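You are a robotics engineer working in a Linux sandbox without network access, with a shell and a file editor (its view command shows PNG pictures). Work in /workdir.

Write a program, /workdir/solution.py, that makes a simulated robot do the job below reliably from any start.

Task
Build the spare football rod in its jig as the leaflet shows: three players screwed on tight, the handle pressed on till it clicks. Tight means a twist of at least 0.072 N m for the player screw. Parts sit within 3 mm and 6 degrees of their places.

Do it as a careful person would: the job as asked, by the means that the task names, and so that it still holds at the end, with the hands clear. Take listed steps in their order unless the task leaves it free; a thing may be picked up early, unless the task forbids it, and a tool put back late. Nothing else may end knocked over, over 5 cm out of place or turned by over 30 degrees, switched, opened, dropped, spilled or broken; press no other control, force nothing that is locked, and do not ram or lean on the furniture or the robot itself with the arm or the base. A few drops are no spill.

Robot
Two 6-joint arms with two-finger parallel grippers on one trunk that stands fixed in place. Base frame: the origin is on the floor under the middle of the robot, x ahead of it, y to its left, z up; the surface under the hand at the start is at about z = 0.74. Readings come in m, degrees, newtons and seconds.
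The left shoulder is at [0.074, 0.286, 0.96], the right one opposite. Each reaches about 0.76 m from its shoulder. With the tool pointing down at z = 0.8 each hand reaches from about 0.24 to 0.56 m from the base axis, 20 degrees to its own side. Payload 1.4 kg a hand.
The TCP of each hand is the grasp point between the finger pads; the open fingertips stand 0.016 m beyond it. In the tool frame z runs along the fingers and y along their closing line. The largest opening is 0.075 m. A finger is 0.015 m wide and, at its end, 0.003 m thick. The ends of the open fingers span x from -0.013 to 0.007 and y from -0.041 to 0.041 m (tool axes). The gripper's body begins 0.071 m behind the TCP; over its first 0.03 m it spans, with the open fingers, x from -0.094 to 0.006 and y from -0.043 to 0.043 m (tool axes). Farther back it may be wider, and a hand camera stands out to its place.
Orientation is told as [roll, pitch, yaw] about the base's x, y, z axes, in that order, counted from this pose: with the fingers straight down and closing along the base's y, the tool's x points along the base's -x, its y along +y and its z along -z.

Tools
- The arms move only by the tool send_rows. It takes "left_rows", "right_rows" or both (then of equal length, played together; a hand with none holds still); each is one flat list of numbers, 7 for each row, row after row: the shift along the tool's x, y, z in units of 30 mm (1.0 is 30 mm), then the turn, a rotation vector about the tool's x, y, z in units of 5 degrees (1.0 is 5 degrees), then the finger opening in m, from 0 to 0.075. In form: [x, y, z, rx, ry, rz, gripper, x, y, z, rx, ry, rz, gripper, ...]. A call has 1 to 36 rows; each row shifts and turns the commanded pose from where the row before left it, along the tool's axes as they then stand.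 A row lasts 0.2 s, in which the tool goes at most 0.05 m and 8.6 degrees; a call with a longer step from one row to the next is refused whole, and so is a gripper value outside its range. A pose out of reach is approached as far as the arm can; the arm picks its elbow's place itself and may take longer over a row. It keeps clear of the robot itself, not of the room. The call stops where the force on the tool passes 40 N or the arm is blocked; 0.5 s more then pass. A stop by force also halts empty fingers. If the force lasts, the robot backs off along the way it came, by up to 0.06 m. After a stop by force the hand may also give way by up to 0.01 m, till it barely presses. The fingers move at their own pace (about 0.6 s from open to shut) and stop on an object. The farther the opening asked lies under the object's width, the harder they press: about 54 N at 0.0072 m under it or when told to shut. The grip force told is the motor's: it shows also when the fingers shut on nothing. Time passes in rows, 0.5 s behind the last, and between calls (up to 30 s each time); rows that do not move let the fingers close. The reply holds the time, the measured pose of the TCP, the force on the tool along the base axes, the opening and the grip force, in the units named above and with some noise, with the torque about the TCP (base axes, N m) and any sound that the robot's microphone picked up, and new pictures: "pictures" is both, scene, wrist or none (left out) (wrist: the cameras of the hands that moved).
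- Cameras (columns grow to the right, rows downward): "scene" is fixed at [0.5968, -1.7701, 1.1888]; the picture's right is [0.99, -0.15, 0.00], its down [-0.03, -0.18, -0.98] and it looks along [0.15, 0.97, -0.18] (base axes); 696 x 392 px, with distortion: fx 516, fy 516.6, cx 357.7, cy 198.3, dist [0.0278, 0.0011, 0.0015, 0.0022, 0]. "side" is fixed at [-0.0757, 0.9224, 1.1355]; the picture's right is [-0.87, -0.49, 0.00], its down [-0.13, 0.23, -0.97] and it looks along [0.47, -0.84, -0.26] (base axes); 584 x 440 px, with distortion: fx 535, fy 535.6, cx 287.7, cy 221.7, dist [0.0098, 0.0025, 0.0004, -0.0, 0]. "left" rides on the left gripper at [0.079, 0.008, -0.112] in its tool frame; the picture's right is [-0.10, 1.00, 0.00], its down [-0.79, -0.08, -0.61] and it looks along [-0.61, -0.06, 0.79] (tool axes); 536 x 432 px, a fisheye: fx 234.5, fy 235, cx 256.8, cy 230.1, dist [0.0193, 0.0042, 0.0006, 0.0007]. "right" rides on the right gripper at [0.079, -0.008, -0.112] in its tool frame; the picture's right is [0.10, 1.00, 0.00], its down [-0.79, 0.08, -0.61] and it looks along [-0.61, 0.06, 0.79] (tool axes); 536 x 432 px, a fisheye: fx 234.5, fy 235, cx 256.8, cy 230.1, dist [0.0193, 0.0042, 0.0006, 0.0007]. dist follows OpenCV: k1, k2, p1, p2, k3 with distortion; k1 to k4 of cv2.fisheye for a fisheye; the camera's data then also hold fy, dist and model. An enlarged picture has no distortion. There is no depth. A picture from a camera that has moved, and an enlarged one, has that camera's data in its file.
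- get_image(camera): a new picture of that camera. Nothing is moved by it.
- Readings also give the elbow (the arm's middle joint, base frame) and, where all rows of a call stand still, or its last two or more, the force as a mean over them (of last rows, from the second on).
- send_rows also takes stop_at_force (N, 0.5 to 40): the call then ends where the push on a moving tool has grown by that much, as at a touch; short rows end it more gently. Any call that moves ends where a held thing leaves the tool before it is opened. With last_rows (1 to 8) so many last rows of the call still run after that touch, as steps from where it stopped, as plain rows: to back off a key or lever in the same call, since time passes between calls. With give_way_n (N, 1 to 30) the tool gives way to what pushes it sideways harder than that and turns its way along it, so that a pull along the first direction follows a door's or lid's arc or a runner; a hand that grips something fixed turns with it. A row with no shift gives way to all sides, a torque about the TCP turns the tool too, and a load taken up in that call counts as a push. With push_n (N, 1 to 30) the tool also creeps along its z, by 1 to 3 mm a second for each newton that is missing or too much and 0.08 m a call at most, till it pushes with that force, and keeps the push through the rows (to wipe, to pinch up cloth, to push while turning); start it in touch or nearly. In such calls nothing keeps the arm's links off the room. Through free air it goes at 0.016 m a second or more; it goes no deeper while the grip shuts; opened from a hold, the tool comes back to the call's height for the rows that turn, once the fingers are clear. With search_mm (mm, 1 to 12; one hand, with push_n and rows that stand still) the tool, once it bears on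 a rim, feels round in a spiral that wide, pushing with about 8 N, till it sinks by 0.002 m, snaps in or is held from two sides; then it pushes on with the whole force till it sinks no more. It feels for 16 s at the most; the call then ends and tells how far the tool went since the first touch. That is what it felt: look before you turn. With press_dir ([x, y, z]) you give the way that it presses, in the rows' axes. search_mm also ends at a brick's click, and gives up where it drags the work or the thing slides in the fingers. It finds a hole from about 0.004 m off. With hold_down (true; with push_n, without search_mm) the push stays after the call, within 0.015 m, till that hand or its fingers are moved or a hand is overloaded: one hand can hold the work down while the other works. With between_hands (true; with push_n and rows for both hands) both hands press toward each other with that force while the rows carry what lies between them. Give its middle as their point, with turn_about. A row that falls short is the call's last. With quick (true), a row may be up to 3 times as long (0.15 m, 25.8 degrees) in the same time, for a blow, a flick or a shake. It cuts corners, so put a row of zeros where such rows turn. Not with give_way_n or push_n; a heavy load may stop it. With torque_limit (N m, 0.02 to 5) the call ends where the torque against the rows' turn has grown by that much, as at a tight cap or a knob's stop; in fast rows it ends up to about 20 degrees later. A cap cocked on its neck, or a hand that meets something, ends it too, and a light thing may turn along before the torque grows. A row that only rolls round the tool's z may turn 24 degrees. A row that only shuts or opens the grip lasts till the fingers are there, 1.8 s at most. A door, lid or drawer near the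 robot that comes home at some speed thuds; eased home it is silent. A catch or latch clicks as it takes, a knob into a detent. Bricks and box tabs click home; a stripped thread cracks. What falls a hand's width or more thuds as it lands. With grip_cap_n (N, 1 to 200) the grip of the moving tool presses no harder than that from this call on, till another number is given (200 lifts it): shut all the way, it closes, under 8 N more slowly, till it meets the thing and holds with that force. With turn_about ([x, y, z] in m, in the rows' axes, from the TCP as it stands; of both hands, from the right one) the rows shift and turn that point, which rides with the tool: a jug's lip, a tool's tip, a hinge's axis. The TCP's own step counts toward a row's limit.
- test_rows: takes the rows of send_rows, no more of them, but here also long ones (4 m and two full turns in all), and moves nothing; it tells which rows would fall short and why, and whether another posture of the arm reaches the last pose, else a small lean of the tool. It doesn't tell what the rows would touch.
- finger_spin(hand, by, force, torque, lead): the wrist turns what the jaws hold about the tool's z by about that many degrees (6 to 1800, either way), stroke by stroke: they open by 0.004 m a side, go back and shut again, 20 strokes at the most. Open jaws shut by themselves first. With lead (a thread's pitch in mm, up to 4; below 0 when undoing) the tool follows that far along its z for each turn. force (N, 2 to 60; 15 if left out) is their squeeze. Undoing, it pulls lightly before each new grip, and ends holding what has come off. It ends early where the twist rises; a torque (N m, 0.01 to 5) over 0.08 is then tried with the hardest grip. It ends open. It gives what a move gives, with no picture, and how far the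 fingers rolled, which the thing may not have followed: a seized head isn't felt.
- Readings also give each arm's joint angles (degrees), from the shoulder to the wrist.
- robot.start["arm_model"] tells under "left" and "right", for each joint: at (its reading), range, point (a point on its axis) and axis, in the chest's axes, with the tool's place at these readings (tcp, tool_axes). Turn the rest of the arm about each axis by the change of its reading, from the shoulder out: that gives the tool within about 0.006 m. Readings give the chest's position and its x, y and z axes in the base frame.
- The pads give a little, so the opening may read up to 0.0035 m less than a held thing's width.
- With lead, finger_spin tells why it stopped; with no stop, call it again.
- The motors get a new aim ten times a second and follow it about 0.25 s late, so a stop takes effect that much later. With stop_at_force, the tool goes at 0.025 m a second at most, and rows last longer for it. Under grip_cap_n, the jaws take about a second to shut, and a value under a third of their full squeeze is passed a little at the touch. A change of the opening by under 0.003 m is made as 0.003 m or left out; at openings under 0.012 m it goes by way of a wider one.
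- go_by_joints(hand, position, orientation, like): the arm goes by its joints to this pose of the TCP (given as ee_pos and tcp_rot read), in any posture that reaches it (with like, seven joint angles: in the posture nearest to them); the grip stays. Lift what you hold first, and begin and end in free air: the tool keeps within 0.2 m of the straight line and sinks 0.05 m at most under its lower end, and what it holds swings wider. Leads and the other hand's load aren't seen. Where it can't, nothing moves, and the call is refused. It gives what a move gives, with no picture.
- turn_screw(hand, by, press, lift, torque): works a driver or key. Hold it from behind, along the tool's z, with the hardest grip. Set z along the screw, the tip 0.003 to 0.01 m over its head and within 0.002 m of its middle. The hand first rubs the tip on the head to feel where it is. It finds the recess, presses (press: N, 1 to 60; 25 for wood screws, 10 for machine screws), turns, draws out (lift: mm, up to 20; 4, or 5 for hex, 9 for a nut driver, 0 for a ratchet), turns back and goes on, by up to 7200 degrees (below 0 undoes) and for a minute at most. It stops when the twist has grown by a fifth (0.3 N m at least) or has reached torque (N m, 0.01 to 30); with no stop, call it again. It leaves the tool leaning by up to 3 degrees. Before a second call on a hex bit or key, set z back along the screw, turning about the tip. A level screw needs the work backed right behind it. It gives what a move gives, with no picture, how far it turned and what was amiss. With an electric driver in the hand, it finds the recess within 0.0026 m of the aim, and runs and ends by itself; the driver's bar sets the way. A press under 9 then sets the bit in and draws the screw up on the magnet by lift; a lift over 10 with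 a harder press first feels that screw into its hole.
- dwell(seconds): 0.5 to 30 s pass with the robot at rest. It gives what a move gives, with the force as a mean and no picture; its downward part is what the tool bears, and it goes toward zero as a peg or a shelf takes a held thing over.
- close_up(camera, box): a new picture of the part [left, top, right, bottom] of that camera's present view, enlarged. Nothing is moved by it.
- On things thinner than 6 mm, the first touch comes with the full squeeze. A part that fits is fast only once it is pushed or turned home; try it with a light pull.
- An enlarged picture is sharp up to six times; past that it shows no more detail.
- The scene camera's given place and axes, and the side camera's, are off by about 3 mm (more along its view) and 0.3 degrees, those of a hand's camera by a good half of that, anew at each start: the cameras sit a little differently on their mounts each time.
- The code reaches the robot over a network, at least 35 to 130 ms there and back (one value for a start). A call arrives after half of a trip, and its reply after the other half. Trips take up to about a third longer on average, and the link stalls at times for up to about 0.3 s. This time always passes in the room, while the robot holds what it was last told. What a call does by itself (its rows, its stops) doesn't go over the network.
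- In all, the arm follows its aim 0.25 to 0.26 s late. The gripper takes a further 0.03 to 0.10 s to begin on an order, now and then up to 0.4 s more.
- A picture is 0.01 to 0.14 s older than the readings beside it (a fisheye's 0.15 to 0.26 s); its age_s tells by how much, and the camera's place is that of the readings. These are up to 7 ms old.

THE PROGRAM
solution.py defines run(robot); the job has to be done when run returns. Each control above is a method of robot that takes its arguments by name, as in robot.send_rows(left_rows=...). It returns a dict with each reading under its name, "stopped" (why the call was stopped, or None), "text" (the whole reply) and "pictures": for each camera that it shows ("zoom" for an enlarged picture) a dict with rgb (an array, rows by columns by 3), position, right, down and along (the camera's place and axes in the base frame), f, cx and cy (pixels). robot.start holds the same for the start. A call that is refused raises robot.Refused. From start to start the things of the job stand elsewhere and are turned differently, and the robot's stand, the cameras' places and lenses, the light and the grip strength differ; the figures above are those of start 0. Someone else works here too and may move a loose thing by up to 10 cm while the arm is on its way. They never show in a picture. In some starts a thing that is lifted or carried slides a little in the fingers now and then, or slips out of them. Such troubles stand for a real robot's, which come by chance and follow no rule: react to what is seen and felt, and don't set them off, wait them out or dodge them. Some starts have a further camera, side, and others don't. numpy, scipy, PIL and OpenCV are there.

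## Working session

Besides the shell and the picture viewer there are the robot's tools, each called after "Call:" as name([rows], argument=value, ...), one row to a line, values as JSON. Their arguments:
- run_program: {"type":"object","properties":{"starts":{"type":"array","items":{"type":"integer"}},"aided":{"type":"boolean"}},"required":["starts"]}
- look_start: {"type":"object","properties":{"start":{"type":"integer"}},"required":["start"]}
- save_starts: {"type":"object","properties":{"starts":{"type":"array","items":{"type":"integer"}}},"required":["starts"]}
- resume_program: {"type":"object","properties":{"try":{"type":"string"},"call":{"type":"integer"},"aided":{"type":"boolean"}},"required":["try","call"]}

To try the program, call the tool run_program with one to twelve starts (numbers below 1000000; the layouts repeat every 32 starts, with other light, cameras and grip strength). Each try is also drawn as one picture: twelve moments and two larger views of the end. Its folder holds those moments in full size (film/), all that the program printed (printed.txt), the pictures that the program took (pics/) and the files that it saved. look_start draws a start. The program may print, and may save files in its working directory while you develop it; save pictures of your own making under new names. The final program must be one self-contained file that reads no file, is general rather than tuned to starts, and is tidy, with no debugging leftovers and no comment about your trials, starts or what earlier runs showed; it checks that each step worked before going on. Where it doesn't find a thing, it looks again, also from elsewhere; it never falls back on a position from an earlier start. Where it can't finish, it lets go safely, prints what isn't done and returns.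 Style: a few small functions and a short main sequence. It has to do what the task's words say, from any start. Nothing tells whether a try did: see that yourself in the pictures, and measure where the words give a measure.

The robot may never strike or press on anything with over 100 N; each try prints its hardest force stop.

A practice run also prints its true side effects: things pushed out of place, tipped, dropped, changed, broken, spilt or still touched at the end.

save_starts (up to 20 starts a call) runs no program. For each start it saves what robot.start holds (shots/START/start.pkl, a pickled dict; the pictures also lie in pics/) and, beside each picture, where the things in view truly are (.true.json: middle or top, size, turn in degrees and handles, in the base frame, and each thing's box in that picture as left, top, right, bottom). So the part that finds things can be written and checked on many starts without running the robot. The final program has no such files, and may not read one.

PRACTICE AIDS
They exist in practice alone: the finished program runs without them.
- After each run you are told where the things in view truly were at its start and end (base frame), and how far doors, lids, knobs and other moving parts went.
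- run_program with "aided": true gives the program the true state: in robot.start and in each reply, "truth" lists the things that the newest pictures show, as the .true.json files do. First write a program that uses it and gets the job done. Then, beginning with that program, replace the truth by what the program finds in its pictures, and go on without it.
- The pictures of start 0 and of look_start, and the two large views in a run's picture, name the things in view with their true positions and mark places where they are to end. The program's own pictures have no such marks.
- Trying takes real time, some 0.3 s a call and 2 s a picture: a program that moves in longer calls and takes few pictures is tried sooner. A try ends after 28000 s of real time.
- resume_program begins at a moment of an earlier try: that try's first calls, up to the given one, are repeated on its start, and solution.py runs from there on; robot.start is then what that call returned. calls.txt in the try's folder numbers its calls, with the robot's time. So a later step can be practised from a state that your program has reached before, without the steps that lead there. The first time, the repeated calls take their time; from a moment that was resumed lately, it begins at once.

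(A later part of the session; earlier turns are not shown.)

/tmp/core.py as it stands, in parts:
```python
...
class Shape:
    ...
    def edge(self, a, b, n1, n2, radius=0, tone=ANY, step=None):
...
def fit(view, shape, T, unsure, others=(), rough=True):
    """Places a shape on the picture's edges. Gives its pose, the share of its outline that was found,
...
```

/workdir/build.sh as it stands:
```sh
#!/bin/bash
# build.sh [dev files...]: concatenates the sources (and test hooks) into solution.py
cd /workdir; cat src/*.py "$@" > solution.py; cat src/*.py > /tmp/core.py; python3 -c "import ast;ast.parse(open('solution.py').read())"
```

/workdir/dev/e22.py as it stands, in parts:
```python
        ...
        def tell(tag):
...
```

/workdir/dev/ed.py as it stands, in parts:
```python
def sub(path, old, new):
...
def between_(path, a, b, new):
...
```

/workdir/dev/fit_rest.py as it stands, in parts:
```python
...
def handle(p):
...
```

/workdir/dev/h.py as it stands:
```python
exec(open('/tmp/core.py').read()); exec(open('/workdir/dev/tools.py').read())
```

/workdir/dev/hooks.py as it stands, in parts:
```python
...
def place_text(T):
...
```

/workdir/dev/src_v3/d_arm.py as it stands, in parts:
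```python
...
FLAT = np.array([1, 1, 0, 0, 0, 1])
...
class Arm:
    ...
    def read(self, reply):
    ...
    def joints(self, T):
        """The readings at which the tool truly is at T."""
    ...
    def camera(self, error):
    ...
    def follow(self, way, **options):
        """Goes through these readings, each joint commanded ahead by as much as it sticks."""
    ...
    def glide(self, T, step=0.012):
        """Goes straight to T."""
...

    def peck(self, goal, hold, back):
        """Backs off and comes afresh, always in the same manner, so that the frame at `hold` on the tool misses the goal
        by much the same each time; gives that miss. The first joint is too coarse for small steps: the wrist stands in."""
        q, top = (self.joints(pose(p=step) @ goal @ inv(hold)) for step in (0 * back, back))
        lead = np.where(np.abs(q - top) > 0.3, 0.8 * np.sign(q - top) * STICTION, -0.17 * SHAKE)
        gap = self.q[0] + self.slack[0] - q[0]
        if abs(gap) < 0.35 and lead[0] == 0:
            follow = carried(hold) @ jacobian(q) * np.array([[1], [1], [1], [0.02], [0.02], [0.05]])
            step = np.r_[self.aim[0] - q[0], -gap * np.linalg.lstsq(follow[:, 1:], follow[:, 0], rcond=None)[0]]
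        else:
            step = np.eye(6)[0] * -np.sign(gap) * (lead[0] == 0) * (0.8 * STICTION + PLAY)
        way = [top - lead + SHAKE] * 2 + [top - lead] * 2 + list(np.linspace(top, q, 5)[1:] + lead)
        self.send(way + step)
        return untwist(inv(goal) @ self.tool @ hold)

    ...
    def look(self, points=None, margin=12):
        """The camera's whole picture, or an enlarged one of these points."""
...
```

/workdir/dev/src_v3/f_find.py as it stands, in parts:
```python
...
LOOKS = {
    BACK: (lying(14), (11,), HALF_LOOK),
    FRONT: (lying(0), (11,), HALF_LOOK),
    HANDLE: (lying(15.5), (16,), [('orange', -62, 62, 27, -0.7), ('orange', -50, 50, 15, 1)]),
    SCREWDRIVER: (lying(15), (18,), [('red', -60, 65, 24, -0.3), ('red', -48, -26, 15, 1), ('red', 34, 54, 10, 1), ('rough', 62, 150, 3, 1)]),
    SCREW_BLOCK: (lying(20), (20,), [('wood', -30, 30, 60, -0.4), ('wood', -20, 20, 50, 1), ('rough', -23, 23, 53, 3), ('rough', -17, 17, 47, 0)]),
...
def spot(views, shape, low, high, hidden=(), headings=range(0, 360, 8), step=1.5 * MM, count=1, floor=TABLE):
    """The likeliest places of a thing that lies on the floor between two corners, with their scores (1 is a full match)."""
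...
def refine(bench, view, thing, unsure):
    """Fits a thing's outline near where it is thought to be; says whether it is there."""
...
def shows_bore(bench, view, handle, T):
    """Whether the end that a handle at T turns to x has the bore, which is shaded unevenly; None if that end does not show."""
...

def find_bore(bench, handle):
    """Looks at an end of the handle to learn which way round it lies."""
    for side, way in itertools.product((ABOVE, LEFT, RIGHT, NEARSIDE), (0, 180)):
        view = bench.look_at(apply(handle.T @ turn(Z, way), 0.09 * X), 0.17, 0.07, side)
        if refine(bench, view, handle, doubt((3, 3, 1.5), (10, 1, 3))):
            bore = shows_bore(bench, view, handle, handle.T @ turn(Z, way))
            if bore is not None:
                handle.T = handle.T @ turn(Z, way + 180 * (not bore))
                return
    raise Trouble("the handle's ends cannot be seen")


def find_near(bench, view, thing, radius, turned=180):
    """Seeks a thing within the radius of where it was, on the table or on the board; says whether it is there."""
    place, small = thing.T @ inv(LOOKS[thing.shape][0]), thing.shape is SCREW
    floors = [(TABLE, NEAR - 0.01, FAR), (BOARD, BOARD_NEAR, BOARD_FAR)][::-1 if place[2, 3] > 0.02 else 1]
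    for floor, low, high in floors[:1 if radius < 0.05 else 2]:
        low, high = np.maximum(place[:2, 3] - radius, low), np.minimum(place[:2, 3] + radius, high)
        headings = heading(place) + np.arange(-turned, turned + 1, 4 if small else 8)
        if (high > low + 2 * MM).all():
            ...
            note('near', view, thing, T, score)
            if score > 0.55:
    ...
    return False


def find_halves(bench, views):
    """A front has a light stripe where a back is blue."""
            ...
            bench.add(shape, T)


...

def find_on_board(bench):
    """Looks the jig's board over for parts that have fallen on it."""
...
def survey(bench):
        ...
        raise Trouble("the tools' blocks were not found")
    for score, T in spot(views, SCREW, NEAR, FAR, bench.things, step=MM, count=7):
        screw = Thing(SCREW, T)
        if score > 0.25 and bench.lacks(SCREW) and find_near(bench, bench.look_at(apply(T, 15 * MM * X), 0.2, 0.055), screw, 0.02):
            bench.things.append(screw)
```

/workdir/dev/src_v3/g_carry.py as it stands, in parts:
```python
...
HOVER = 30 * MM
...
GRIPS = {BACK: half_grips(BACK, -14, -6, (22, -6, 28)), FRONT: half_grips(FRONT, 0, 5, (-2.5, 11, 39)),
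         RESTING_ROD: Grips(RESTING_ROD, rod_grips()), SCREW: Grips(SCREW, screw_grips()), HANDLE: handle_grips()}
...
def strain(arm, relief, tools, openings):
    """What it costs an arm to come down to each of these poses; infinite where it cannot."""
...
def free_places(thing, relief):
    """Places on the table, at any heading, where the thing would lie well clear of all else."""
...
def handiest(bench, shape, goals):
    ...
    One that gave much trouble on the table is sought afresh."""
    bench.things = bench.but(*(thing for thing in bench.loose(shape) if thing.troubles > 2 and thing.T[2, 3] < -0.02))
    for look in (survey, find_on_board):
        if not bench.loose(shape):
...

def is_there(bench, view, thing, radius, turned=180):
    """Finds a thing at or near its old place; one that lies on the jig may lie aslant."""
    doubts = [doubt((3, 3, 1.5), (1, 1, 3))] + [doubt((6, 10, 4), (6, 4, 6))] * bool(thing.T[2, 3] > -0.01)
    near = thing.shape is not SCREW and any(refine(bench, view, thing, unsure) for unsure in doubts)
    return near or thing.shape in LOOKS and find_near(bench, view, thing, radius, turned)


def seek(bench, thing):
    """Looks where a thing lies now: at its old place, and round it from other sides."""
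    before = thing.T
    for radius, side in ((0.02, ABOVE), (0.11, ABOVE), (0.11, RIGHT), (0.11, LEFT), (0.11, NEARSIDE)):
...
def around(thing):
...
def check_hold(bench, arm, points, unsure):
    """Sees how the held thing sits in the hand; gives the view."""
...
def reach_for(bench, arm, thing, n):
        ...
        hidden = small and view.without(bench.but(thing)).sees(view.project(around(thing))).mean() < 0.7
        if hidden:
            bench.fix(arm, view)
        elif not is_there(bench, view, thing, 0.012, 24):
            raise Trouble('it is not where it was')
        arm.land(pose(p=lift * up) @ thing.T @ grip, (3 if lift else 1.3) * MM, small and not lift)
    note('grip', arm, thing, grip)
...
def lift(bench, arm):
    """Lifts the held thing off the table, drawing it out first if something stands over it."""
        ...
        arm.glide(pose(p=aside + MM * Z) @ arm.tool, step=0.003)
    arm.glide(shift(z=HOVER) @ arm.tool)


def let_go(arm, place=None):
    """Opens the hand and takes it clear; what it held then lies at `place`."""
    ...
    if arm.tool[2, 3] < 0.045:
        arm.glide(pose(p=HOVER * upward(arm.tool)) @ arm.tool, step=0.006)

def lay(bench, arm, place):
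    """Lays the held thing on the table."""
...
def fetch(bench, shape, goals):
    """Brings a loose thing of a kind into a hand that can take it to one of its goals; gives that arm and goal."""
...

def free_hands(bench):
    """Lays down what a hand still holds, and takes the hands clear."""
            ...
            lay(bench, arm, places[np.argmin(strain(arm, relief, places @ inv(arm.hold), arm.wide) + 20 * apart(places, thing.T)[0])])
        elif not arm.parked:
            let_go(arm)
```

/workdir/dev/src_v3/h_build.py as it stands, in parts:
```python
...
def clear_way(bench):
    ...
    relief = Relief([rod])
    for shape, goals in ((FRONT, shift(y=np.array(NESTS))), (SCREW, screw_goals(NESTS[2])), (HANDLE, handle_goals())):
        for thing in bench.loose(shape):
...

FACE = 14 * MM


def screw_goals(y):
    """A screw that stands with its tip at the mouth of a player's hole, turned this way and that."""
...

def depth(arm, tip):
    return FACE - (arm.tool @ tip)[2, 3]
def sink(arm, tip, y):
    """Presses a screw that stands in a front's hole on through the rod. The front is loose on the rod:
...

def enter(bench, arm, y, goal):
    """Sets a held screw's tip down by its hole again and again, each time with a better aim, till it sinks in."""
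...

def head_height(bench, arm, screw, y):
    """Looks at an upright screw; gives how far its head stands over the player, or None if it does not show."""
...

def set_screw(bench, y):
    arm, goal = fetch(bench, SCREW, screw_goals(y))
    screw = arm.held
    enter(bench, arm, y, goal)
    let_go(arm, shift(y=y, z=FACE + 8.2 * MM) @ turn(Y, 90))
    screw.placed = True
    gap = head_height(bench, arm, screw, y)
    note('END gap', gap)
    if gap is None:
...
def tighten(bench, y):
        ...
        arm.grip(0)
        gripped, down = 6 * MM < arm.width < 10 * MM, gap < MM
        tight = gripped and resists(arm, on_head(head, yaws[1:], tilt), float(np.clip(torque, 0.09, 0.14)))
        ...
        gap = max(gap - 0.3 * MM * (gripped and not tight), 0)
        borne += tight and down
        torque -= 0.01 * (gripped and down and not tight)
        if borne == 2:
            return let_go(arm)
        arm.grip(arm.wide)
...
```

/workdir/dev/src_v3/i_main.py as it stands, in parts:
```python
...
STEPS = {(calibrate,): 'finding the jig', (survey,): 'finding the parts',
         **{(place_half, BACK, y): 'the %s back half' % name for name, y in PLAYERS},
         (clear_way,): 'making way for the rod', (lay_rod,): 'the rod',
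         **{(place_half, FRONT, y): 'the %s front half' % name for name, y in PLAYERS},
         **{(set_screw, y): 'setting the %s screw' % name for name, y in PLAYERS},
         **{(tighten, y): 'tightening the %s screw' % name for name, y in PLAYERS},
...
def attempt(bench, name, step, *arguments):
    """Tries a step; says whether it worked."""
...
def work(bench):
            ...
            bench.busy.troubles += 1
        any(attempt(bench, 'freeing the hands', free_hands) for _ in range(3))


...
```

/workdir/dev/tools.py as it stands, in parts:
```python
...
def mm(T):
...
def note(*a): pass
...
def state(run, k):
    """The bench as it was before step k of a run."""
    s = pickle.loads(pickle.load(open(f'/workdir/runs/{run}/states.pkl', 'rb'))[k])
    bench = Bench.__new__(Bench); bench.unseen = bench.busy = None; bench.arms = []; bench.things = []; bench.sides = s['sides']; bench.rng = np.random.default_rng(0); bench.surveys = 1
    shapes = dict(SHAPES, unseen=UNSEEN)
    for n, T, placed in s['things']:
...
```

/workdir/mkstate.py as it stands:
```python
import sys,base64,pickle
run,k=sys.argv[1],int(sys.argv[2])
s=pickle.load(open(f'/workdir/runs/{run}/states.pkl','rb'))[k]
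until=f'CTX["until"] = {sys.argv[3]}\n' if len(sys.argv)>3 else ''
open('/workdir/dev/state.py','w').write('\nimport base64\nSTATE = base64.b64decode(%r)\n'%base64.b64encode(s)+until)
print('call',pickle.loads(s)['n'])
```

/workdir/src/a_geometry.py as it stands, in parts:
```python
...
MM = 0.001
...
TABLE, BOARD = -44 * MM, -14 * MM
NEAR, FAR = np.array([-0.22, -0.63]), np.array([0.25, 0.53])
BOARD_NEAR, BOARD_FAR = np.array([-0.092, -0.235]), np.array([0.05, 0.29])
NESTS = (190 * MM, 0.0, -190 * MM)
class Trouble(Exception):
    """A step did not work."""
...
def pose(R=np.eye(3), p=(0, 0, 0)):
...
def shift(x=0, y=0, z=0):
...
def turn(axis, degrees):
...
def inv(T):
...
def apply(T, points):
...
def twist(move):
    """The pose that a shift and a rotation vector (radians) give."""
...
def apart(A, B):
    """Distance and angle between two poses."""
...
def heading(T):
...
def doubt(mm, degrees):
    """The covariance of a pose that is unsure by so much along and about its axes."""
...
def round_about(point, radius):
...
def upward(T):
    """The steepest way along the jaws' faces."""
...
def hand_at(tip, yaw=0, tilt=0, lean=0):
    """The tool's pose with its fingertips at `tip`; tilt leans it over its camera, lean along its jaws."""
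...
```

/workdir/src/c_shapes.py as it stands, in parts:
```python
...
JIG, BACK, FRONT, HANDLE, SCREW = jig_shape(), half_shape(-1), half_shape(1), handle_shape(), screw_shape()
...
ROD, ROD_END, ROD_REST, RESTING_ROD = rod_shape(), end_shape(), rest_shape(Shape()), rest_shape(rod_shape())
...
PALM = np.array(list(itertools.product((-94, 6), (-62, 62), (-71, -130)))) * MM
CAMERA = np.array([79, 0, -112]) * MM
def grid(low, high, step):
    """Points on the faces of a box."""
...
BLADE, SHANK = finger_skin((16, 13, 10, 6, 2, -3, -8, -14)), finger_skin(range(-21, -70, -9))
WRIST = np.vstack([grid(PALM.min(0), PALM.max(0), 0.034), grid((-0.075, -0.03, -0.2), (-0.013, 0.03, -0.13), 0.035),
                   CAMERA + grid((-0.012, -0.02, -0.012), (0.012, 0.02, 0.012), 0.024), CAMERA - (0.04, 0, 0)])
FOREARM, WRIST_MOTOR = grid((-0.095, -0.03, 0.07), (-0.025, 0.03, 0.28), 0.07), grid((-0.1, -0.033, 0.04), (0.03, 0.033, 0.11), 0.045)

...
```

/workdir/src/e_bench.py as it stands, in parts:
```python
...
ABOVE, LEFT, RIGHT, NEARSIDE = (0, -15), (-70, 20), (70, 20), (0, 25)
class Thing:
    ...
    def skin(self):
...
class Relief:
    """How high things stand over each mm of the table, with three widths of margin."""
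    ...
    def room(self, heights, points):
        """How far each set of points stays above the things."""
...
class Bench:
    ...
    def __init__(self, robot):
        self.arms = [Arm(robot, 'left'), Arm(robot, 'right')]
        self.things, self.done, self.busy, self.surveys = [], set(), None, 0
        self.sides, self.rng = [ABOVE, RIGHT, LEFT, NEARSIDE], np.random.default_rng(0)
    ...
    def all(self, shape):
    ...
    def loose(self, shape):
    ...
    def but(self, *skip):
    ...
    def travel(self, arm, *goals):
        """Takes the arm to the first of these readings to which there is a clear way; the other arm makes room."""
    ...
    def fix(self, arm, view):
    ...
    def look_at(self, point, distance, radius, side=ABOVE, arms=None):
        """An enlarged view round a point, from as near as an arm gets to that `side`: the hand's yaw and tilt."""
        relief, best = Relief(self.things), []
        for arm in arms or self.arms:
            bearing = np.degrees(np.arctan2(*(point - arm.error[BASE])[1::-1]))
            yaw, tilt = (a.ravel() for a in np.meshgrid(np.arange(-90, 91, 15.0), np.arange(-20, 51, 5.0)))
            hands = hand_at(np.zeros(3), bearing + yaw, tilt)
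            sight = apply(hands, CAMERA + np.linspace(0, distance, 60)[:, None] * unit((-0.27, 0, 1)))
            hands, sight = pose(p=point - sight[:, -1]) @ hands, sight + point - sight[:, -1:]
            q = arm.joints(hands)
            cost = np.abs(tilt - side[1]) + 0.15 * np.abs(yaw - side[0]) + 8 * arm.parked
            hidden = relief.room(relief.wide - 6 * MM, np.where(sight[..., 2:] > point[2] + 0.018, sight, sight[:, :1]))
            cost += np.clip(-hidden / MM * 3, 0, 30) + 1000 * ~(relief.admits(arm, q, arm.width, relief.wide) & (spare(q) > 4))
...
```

View /tmp/a.png

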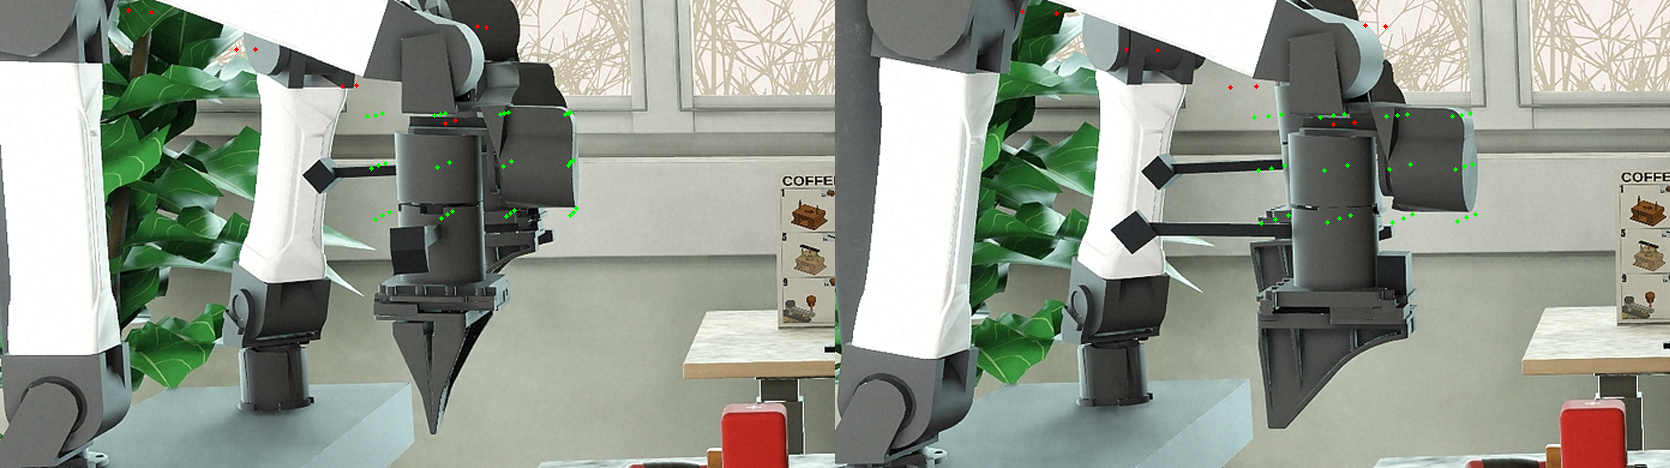

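```bash
cd /workdir && cat > /tmp/e2.py <<'EOF'
exec(open('/workdir/dev/ed.py').read())
A,C,D,E,F,G,H,I = ('/workdir/src/'+n for n in ('a_geometry.py','c_shapes.py','d_arm.py','e_bench.py','f_find.py','g_carry.py','h_build.py','i_main.py'))
between_(C, "WRIST = np.vstack([grid(PALM", "FOREARM, WRIST_MOTOR", '''WRIST = np.vstack([grid((-0.094, -0.048, -0.105), (0.006, 0.048, -0.071), 0.034), grid((-0.075, -0.03, -0.2), (-0.013, 0.03, -0.13), 0.035),
                   CAMERA + grid((-0.012, -0.02, -0.012), (0.012, 0.02, 0.012), 0.024), CAMERA - (0.04, 0, 0)])
''')
# B
sub(D, '''    def peck(self, goal, hold, back):''', '''    def rise(self, way, step=0.012):
        """Takes the tool up; where it cannot go straight, the shoulder lifts it."""
        try:
            self.glide(pose(p=way) @ self.tool, step)
        except OutOfReach:
            self.follow(self.q - np.outer(np.arange(1, 6), np.eye(6)[1]))

    def peck(self, goal, hold, back):''')
sub(G, "    arm.glide(shift(z=HOVER) @ arm.tool)\n", "    arm.rise(HOVER * Z)\n")
sub(G, "        arm.glide(pose(p=HOVER * upward(arm.tool)) @ arm.tool, step=0.006)", "        arm.rise(HOVER * upward(arm.tool), step=0.006)")
# C
between_(G, "def free_hands(bench):", "        elif not arm.parked:", '''def put_aside(bench, arm):
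    """Lays the held thing on a free place, as flat and as low as the hand's hold on it allows."""
    thing, relief, ways = arm.held, Relief(bench.but(arm.held)), []
    places = free_places(thing, relief)
    places = places[np.argsort(apart(places, thing.T)[0])[:1500]]
    for pitch, gap in ((0, 0), (0, 5), (20, 3), (40, 3), (60, 3), (-20, 3), (0, 12)):
        tilted = places @ turn(Y, pitch)
        tilted = shift(z=TABLE + gap * MM - apply(tilted[0], thing.skin())[:, 2].min()) @ tilted
        cost = strain(arm, relief, tilted @ inv(arm.hold), arm.wide) + 20 * apart(places, thing.T)[0] + bench.rng.random(len(places))
        ways.append((cost.min() + abs(pitch) / 3 + gap, tilted[cost.argmin()], places[cost.argmin()]))
    cost, tilted, place = min(ways, key=lambda way: way[0])
    if np.isinf(cost):
        raise Trouble('no place was found to lay it down')
    lay(bench, arm, tilted)
    thing.T = place


def free_hands(bench):
    """Lays down what a hand still holds, and takes the hands clear."""
    for arm in bench.arms:
        thing = arm.held
        if thing and arm.width < 2 * MM:
            let_go(arm, shift(*thing.T[:2, 3]) @ turn(Z, heading(thing.T)) @ LOOKS.get(thing.shape, [np.eye(4)])[0])
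        elif thing and thing.shape is ROD:
            lay(bench, arm, bench.all(ROD_REST)[0].T)
        elif thing:
            if thing.T[2, 3] < 0.05:
                lift(bench, arm)
            put_aside(bench, arm)
''')
sub(I, '''        any(attempt(bench, 'freeing the hands', free_hands) for _ in range(3))
''', '''        if not any(attempt(bench, 'freeing the hands', free_hands) for _ in range(4)):
            return [STEPS[step] for step in STEPS if step not in bench.done]
''')
# D
sub(E, '''        for arm in arms or self.arms:
            bearing''', '''        for farther, arm in itertools.product((0, 0.05, 0.11), arms or self.arms):
            bearing''')
sub(E, "np.linspace(0, distance, 60)[:, None] * unit", "np.linspace(0, distance + farther, 60)[:, None] * unit")
sub(E, "+ 8 * arm.parked\n", "+ 8 * arm.parked + 500 * farther\n")
between_(F, "def find_bore(bench, handle):", "def find_near(", '''def find_bore(bench, handle):
    """Looks at an end of the handle to learn which way round it lies; if neither shows, the way to the rod will tell."""
    for side, way in itertools.product((ABOVE, LEFT, RIGHT, NEARSIDE), (0, 180)):
        with contextlib.suppress(Trouble):
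            view = bench.look_at(apply(handle.T @ turn(Z, way), 0.09 * X), 0.17, 0.07, side)
            found = refine(bench, view, handle, doubt((3, 3, 1.5), (10, 1, 3)))
            bore = shows_bore(bench, view, handle, handle.T @ turn(Z, way)) if found else None
            if bore is not None:
                handle.T = handle.T @ turn(Z, way + 180 * (not bore))
                return


''')
# E
between_(G, "def is_there(bench, view, thing, radius, turned=180):", "def seek(", '''def is_there(bench, view, thing, radius, turned=180):
    """Finds a thing at or near its old place; one that lies on the jig may lie aslant."""
    if thing.shape in (ROD, RESTING_ROD):
        return refine(bench, view, thing, doubt((3, 3, 1.5), (0.2, 0.1, 0.3))) or bench.fix(view.arm, view)
    doubts = [doubt((3, 3, 1.5), (1, 1, 3))] + [doubt((6, 10, 4), (6, 4, 6))] * bool(thing.T[2, 3] > -0.01)
    near = thing.shape is not SCREW and any(refine(bench, view, thing, unsure) for unsure in doubts)
    return near or find_near(bench, view, thing, radius, turned)


''')
sub(G, "        return refine(bench, view, thing, doubt((3, 3, 1.5), (0.2, 0.1, 0.3))) or bench.fix(view.arm, view)\n", "        return refine(bench, view, thing, doubt((3, 3, 1.5), (0.2, 0.1, 0.3)))\n")
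sub(G, '''        if hidden:
            bench.fix(arm, view)
        elif not is_there(bench, view, thing, 0.012, 24):
            raise Trouble('it is not where it was')
''', '''        if hidden or not is_there(bench, view, thing, 0.012, 24):
            if not hidden and thing.shape not in (ROD, RESTING_ROD):
                raise Trouble('it is not where it was')
            bench.fix(arm, view)
''')
# H
between_(F, "    for score, T in spot(views, SCREW, NEAR, FAR", "\n            bench.things.append(screw)", "    find_screws(bench, views)")
sub(F, "\n            bench.things.append(screw)", "")
sub(F, "def find_on_board(bench):", '''def find_screws(bench, views):
    """Looks closely at each place that may hold a screw, and keeps the likeliest; one that gave trouble counts for less."""
    wanted, found = 3 - len(bench.all(SCREW)), []
    for rough, T in spot(views, SCREW, NEAR, FAR, bench.things, step=MM, count=8):
        screw = Thing(SCREW, T)
        if rough > 0.25 and sum(score > 0.7 for score, _ in found) < wanted:
            with contextlib.suppress(Trouble):
                view = bench.look_at(apply(T, 15 * MM * X), 0.2, 0.055)
                score = find_near(bench, view, screw, 0.02, others=[other for _, other in found])
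                found += [(score - 0.3 * any(apart(screw.T, place)[0] < 0.03 for place in bench.doubtful), screw)] if score else []
    bench.things += [screw for _, screw in sorted(found, key=lambda f: -f[0])[:wanted]]


def find_on_board(bench):''')
between_(F, "def find_near(bench", "def find_halves(", '''def find_near(bench, view, thing, radius, turned=180, others=()):
    """Seeks a thing within the radius of where it was, on the table or on the board; gives its score, or 0 if it is not there."""
    place, small, hidden = thing.T @ inv(LOOKS[thing.shape][0]), thing.shape is SCREW, bench.but(thing, bench.unseen) + list(others)
    floors = [(TABLE, NEAR - 0.01, FAR), (BOARD, BOARD_NEAR, BOARD_FAR)][::-1 if place[2, 3] > 0.02 else 1]
    for floor, low, high in floors[:1 if radius < 0.05 else 2]:
        low, high = np.maximum(place[:2, 3] - radius, low), np.minimum(place[:2, 3] + radius, high)
        headings = heading(place) + np.arange(-turned, turned + 1, 4 if small else 8)
        if (high > low + 2 * MM).all():
            (score, T), = spot([view], thing.shape, low, high, hidden, headings, (0.5 if small else 1.5) * MM, 1, floor)
            note('near', view, thing, T, score)
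            if score > 0.55:
                thing.T = T @ turn(Z, 180 * (thing.shape is HANDLE and T[:3, 0] @ thing.T[:3, 0] < 0))
                return score * (small or refine(bench, view, thing, doubt((3, 3, 1.5), (10 if thing.shape is HANDLE else 1, 1, 5))))
    return 0


''')
sub(E, "self.things, self.done, self.busy, self.surveys = [], set(), None, 0", "self.things, self.doubtful, self.done, self.busy, self.surveys = [], [], set(), None, 0")
sub(G, '''    bench.things = bench.but(*(thing for thing in bench.loose(shape) if thing.troubles > 2 and thing.T[2, 3] < -0.02))
''', '''    doubtful = [thing for thing in bench.loose(shape) if thing.troubles > 2 and thing.T[2, 3] < -0.02]
    bench.things, bench.doubtful = bench.but(*doubtful), bench.doubtful + [thing.T for thing in doubtful]
''')
sub('/workdir/dev/hooks.py', "bench.surveys = 1\n", "bench.surveys = 1; bench.doubtful = []\n")
sub('/workdir/dev/tools.py', "bench.surveys = 1\n", "bench.surveys = 1; bench.doubtful = []\n")
# F
between_(H, "def screw_goals(y):", "def depth(arm, tip):", '''def screw_goals(y, swung=0):
    """A screw that stands with its tip at the mouth of a player's hole, turned this way and that; or before it is `swung`."""
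    return shift(y=y, z=FACE + 31 * MM) @ turn(Z, np.arange(120, 241, 15.0)) @ turn(Y, 90 - swung)


def slant(arm):
    """How far a held screw points off the fingers, toward the camera."""
    return np.degrees(np.arctan2(arm.hold[0, 0], arm.hold[2, 0]))


def at_edge(arm, y, tilt, angle, gap=0):
    """The tool's pose in which the held screw, at this slant, touches the board's far edge."""
    lean, hands = np.radians(angle - tilt), hand_at(np.zeros(3), 0, tilt)
    out = np.where(lean > 0, 29 * np.sin(lean), 20 * np.tan(lean)) + 2.4 + gap
    return shift(BOARD_FAR[0] + out * MM, y, BOARD + 19 * MM) @ pose(p=-apply(hands, [apply(arm.hold, HEAD)])[..., 0, :]) @ hands


def swing(bench, arm, y):
    """Pushes a held screw against the board's far edge, so that it swings between the pads till it points along the fingers."""
    relief, screw = Relief(bench.but(arm.held)), arm.held
    ys, tilts = (a.ravel() for a in np.meshgrid(np.arange(-0.2, 0.26, 0.015), np.arange(20, 46, 5.0)))
    starts, ends = at_edge(arm, ys, tilts, slant(arm), 8), at_edge(arm, ys, tilts, STEEP)
    cost = sum(strain(arm, relief, tools, arm.width) for tools in (starts, ends)) + 10 * np.abs(ys - y) + np.abs(slant(arm) - tilts - 15) / 5
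    cost += 50 * (relief.room(relief.easy, apply(starts @ arm.hold, screw.skin()) + round_about(0, 0.002)[:, None, None]).min(0) < 0)
    if cost.min() > 50:
        raise Trouble("no free place was found at the board's edge")
    start, end, miss = starts[cost.argmin()], ends[cost.argmin()], np.zeros(3)
    bench.travel(arm, arm.joints(shift(z=HOVER) @ start))
    bench.fix(arm, arm.look(round_about((-0.02, ys[cost.argmin()], BOARD), 0.12)))
    arm.glide(start, step=0.006)
    for _ in range(5):
        arm.glide(pose(p=-miss) @ end, step=0.003)
        short = apply(arm.tool @ arm.hold, HEAD) - apply(end @ arm.hold, HEAD)
        note('swing', (short / MM).round(1), (miss / MM).round(1), mm(inv(end) @ arm.tool), arm.reply[arm.hand + '_force'])
        miss += 0.8 * short * (1, 0, 1)
        if short[0] < MM:
            break
    x, _, z = apply(inv(arm.tool), [BOARD_FAR[0] + 2.4 * MM, apply(screw.T, HEAD)[1], BOARD - MM]) - apply(arm.hold, HEAD)
    pivot = pose(p=apply(arm.hold, HEAD))
    arm.hold = pivot @ turn(Y, np.degrees(np.arctan2(x, z)) - slant(arm)) @ inv(pivot) @ arm.hold
    arm.glide(shift(x=6 * MM) @ end, step=0.004)
    arm.rise(HOVER * Z)
    note('swung', slant(arm), place_text(arm.hold))


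def player_seen(bench, arm, view, y, screw):
    """Where a player shows in the view, as against its nest. A front that has been pushed off its place has to be set again."""
    front, sure = min(bench.all(FRONT), key=lambda front: apart(front.T, shift(y=y))[0]), bench.fix(arm, view)
    T, share, _ = fit(view, FRONT, shift(y=y), doubt((1, 1 if screw.placed else 6, 0.5), (0.5, 0.5, 1)) * (1 if sure else 4), [screw])
    note('refine', view, front, T, share)
    if sure and not screw.placed and (share < 0.4 or abs(T[1, 3] - y) > 5 * MM):
        front.T, front.placed = T, False
        bench.done.discard((place_half, FRONT, y))
        raise Trouble('the player is not in its nest')
    return T @ shift(y=-y) if share > 0.4 else np.eye(4)


''')
sub(H, "FACE = 14 * MM\n", "FACE, HEAD, STEEP = 14 * MM, 2 * MM * X, 15\n")
between_(H, "def enter(bench, arm, y, goal):", "def head_height(", '''def check_screw(bench, arm, y, pivot):
    """Sees how the screw sits in the hand, in which it may have swung by some degrees; gives the view."""
    points = np.vstack([around(Thing(FRONT, shift(y=y))), arm.held.T[:3, 3]])
    view = check_hold(bench, arm, points, doubt((1, 0.7, 0.5), (0.1, pivot, 2)))
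    note('hold', '%.1f' % slant(arm), place_text(arm.hold))
    return view


def enter(bench, arm, y):
    """Sets a held screw's tip down by its hole again and again, each time with a better aim, till it sinks in."""
    screw, mouth, miss, goals = arm.held, shift(y=y, z=FACE), np.zeros(6), screw_goals(y)
    cost = strain(arm, Relief(bench.but(screw)), shift(z=0.003) @ goals @ inv(arm.hold), arm.width) + np.abs(goals[:, 1, 2])
    goal = goals[cost.argmin()]
    bench.travel(arm, arm.joints(shift(z=0.015) @ goal @ inv(arm.hold)))
    for n in range(14):
        view = check_screw(bench, arm, y, 2 if n else 6)
        if not -8 < slant(arm) < 35:
            raise Trouble('it has swung in the fingers')
        off = player_seen(bench, arm, view, y, screw)
        point, eye = apply(inv(off), [apply(screw.T, 31 * MM * X), view.eye[:3, 3]])
        if n > 1 and abs(point[2] - FACE) < 3 * MM:
            point += (point - eye) * (FACE - point[2]) / (point - eye)[2]
        tip = pose((arm.hold @ inv(goal))[:3, :3], apply(inv(arm.tool), point))
        aim = mouth @ twist(-miss * FLAT) @ shift(*bench.rng.normal(size=2) * n * 0.06 * MM, z=(3 if n == 0 else -6) * MM)
        note('tip', ((point - mouth[:3, 3]) / MM).round(1))
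        miss += max(0.6 / (1 + n / 2), 0.3) * (arm.peck(aim, tip, 16 * MM * Z) - miss)
        note('peck', n, mm(inv(mouth) @ arm.tool @ tip), 'miss', (miss * 1000)[:3].round(1))
        if depth(arm, tip) > 3 * MM:
            before = slant(arm)
            if sink(arm, tip, y - (off @ mouth)[1, 3] + y):
                check_screw(bench, arm, y, 4)
                if abs(slant(arm) - before) < 12:
                    return
            arm.rise(15 * MM * Z, step=0.004)
    raise Trouble('it did not go in')


''')
sub(H, '''    bench.fix(arm, view)
    off = player_seen(bench, view, y, screw)
    others''', '''    off = player_seen(bench, arm, view, y, screw)
    others''')
between_(H, "def set_screw(bench, y):", "    gap = head_height(", '''def set_screw(bench, y):
    arm, _ = fetch(bench, SCREW, screw_goals(y, 32))
    screw = arm.held
    swing(bench, arm, y)
    enter(bench, arm, y)
    screw.placed = True
    let_go(arm, shift(y=y, z=FACE + 8.2 * MM) @ turn(Y, 90))
''')
sub(H, "(SCREW, screw_goals(NESTS[2]))", "(SCREW, screw_goals(NESTS[2], 32))")
# I
sub(H, "gripped, down = 6 * MM < arm.width < 10 * MM, gap < MM", "gripped, down = 6 * MM < arm.width < 10 * MM, gap < 2 * MM")
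sub(H, '''        borne += tight and down
''', '''        borne = borne + (2 if down else 1) if tight else 0
''')
sub(H, "        if borne == 2:\n", "        if borne >= 4:\n")
EOF
python3 /tmp/e2.py && ./build.sh && cat > /tmp/g.py <<'EOF'
exec(open('/workdir/dev/h.py').read())
g = GRIPS[SCREW]; n = np.flatnonzero(g.fine)[0]
for sw in (0, 32):
    T = screw_goals(0, sw)[4] @ g.poses[n]; print(sw, T[:3, 2], T[:3,0])
b = state('033_start10', 10); a = b.arms[1]; a.hold = inv(g.poses[n]); print(slant(a), apply(a.hold, HEAD))
for ang in (slant(a), 30, 15):
    T = at_edge(a, np.array([0.1]), np.array([30.]), ang)[0]; print(ang, apply(T @ a.hold, HEAD), T[:3,2])
pivot = pose(p=apply(a.hold, HEAD)); a.hold = pivot @ turn(Y, 15 - slant(a)) @ inv(pivot) @ a.hold; print(slant(a))
EOF
python3 /tmp/g.py; grep -E "STEP|TROUBLE" runs/033_start10/notes.txt | head -40
```

```text
0 [ 0.773 -0.    -0.634] [-0.634  0.    -0.773]
32 [ 0.32   0.    -0.947] [-0.947  0.    -0.32 ]
50.650000000000006 [-0.005  0.     0.011]
50.650000000000006 [0.063 0.1   0.005] [ 0.5    0.    -0.866]
30 [0.052 0.1   0.005] [ 0.5    0.    -0.866]
15 [0.047 0.1   0.005] [ 0.5    0.    -0.866]
14.999999999999996
[0] STEP 0 finding the jig clock 0.0 0.0
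[34] STEP 1 finding the parts clock 34.8 55.2
[89] STEP 2 the left back half clock 151.8 165.5
[118] STEP 3 the right back half clock 212.6 175.4
[148] STEP 4 the middle back half clock 255.7 175.4
[184] STEP 5 making way for the rod clock 298.2 175.4
[184] STEP 6 the rod clock 298.2 175.4
[239] STEP 7 the left front half clock 378.9 321.6
[265] STEP 8 the right front half clock 416.4 321.6
[297] STEP 9 the middle front half clock 422.2 464.4
[350] STEP 10 setting the left screw clock 545.9 513.6
[408] STEP 11 setting the right screw clock 637.8 592.5
[413] TROUBLE setting the right screw no grip was found for it
[414] STEP 111 setting the right screw clock 643.1 651.5
[416] TROUBLE setting the right screw no grip was found for it
[417] STEP 211 setting the right screw clock 643.1 654.9
[419] TROUBLE setting the right screw no grip was found for it
[420] STEP 311 setting the right screw clock 643.1 658.4
[423] TROUBLE setting the right screw no grip was found for it
[424] STEP 411 setting the right screw clock 643.1 662.9
[426] TROUBLE setting the right screw no grip was found for it
[427] STEP 511 setting the right screw clock 643.1 665.9
[429] TROUBLE setting the right screw no grip was found for it
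[430] STEP 611 setting the right screw clock 643.1 669.0
[560] TROUBLE setting the right screw no screw stands in the hole
[561] STEP 711 setting the right screw clock 751.9 868.7
[576] TROUBLE setting the right screw the fingers did not shut on it
```

```bash
cd /workdir && python3 mkstate.py 033_start10 10 13 && ./build.sh dev/hooks.py dev/state.py
```

```text
call 350
```

Call:
resume_program(try="033_start10", call=350, aided=true)

```text
start 10: the program ran to its end; ended at 965 s after 267 calls; force stops 0; side effects: none; picture: runs/035_start10/film.png
truly, at the start (base frame, m): drilled steel rod middle [0.674, 0.071, 0.762], turned 91.0 degrees; player back half middle [0.467, 0.413, 0.749], turned -75.0 degrees; player front half middle [0.383, -0.037, 0.747], turned -143.0 degrees; player back half middle [0.417, 0.281, 0.749], turned 17.0 degrees; player front half middle [0.405, -0.215, 0.747], turned -6.0 degrees; player back half middle [0.406, 0.089, 0.749], turned -151.0 degrees; player front half middle [0.468, -0.379, 0.747], turned 116.0 degrees; player screw middle [0.617, -0.13, 0.743], turned -178.0 degrees; player screw middle [0.488, -0.316, 0.743], turned -121.0 degrees; player screw middle [0.35, -0.177, 0.743], turned 140.0 degrees; rod handle middle [0.601, -0.274, 0.756], turned -93.0 degrees; screw block middle [0.485, -0.24, 0.75], turned -90.0 degrees; electric cross screwdriver middle [0.6, -0.391, 0.899], turned 0.0 degrees; way bar (green end pushed in: it drives in; red: o middle [0.6, -0.396, 0.848], slid to 0.005 (shut -0.005, open 0.005); electric cross screwdriver shaft middle [0.6, -0.39, 0.795], turned to -0.0 degrees (shut 0.0, open 360.0); tool block middle [0.6, -0.39, 0.775], turned 0.0 degrees
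truly, at the end (base frame, m): drilled steel rod middle [0.545, 0.06, 0.784], turned 3.0 degrees; player back half middle [0.525, 0.09, 0.779], turned -90.0 degrees; player front half middle [0.525, 0.281, 0.791], turned -90.0 degrees; player back half middle [0.525, 0.28, 0.779], turned -90.0 degrees; player front half middle [0.525, -0.1, 0.791], turned -90.0 degrees; player back half middle [0.525, -0.1, 0.779], turned -90.0 degrees; player front half middle [0.525, 0.09, 0.791], turned -90.0 degrees; player screw middle [0.545, -0.1, 0.791], turned 165.0 degrees; player screw middle [0.545, 0.09, 0.791], turned -175.0 degrees; player screw middle [0.545, 0.28, 0.791], turned -164.0 degrees; rod handle middle [0.601, -0.274, 0.756], turned -93.0 degrees; rod rest middle [0.674, 0.071, 0.751], turned -90.0 degrees; spare rod leaflet middle [0.858, -0.007, 0.873], turned -94.0 degrees; screw block middle [0.485, -0.24, 0.75], turned -90.0 degrees; cross screwdriver middle [0.645, 0.474, 0.755], turned 20.0 degrees; electric cross screwdriver middle [0.6, -0.391, 0.899], turned 0.0 degrees
truly, parts that move: way bar (green end pushed in: it drives in; red: o slides from -5 (shut) to 5 (open) mm: 5 at the start, 5 to 5 on the way, 5 at the end; electric cross screwdriver shaft turns from 0 (shut) to 360 (open) degrees: -0 at the start, -0 to -0 on the way, -0 at the end
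setting the middle screw: no grip was found for it
setting the middle screw: no grip was found for it
setting the middle screw: no grip was found for it
```

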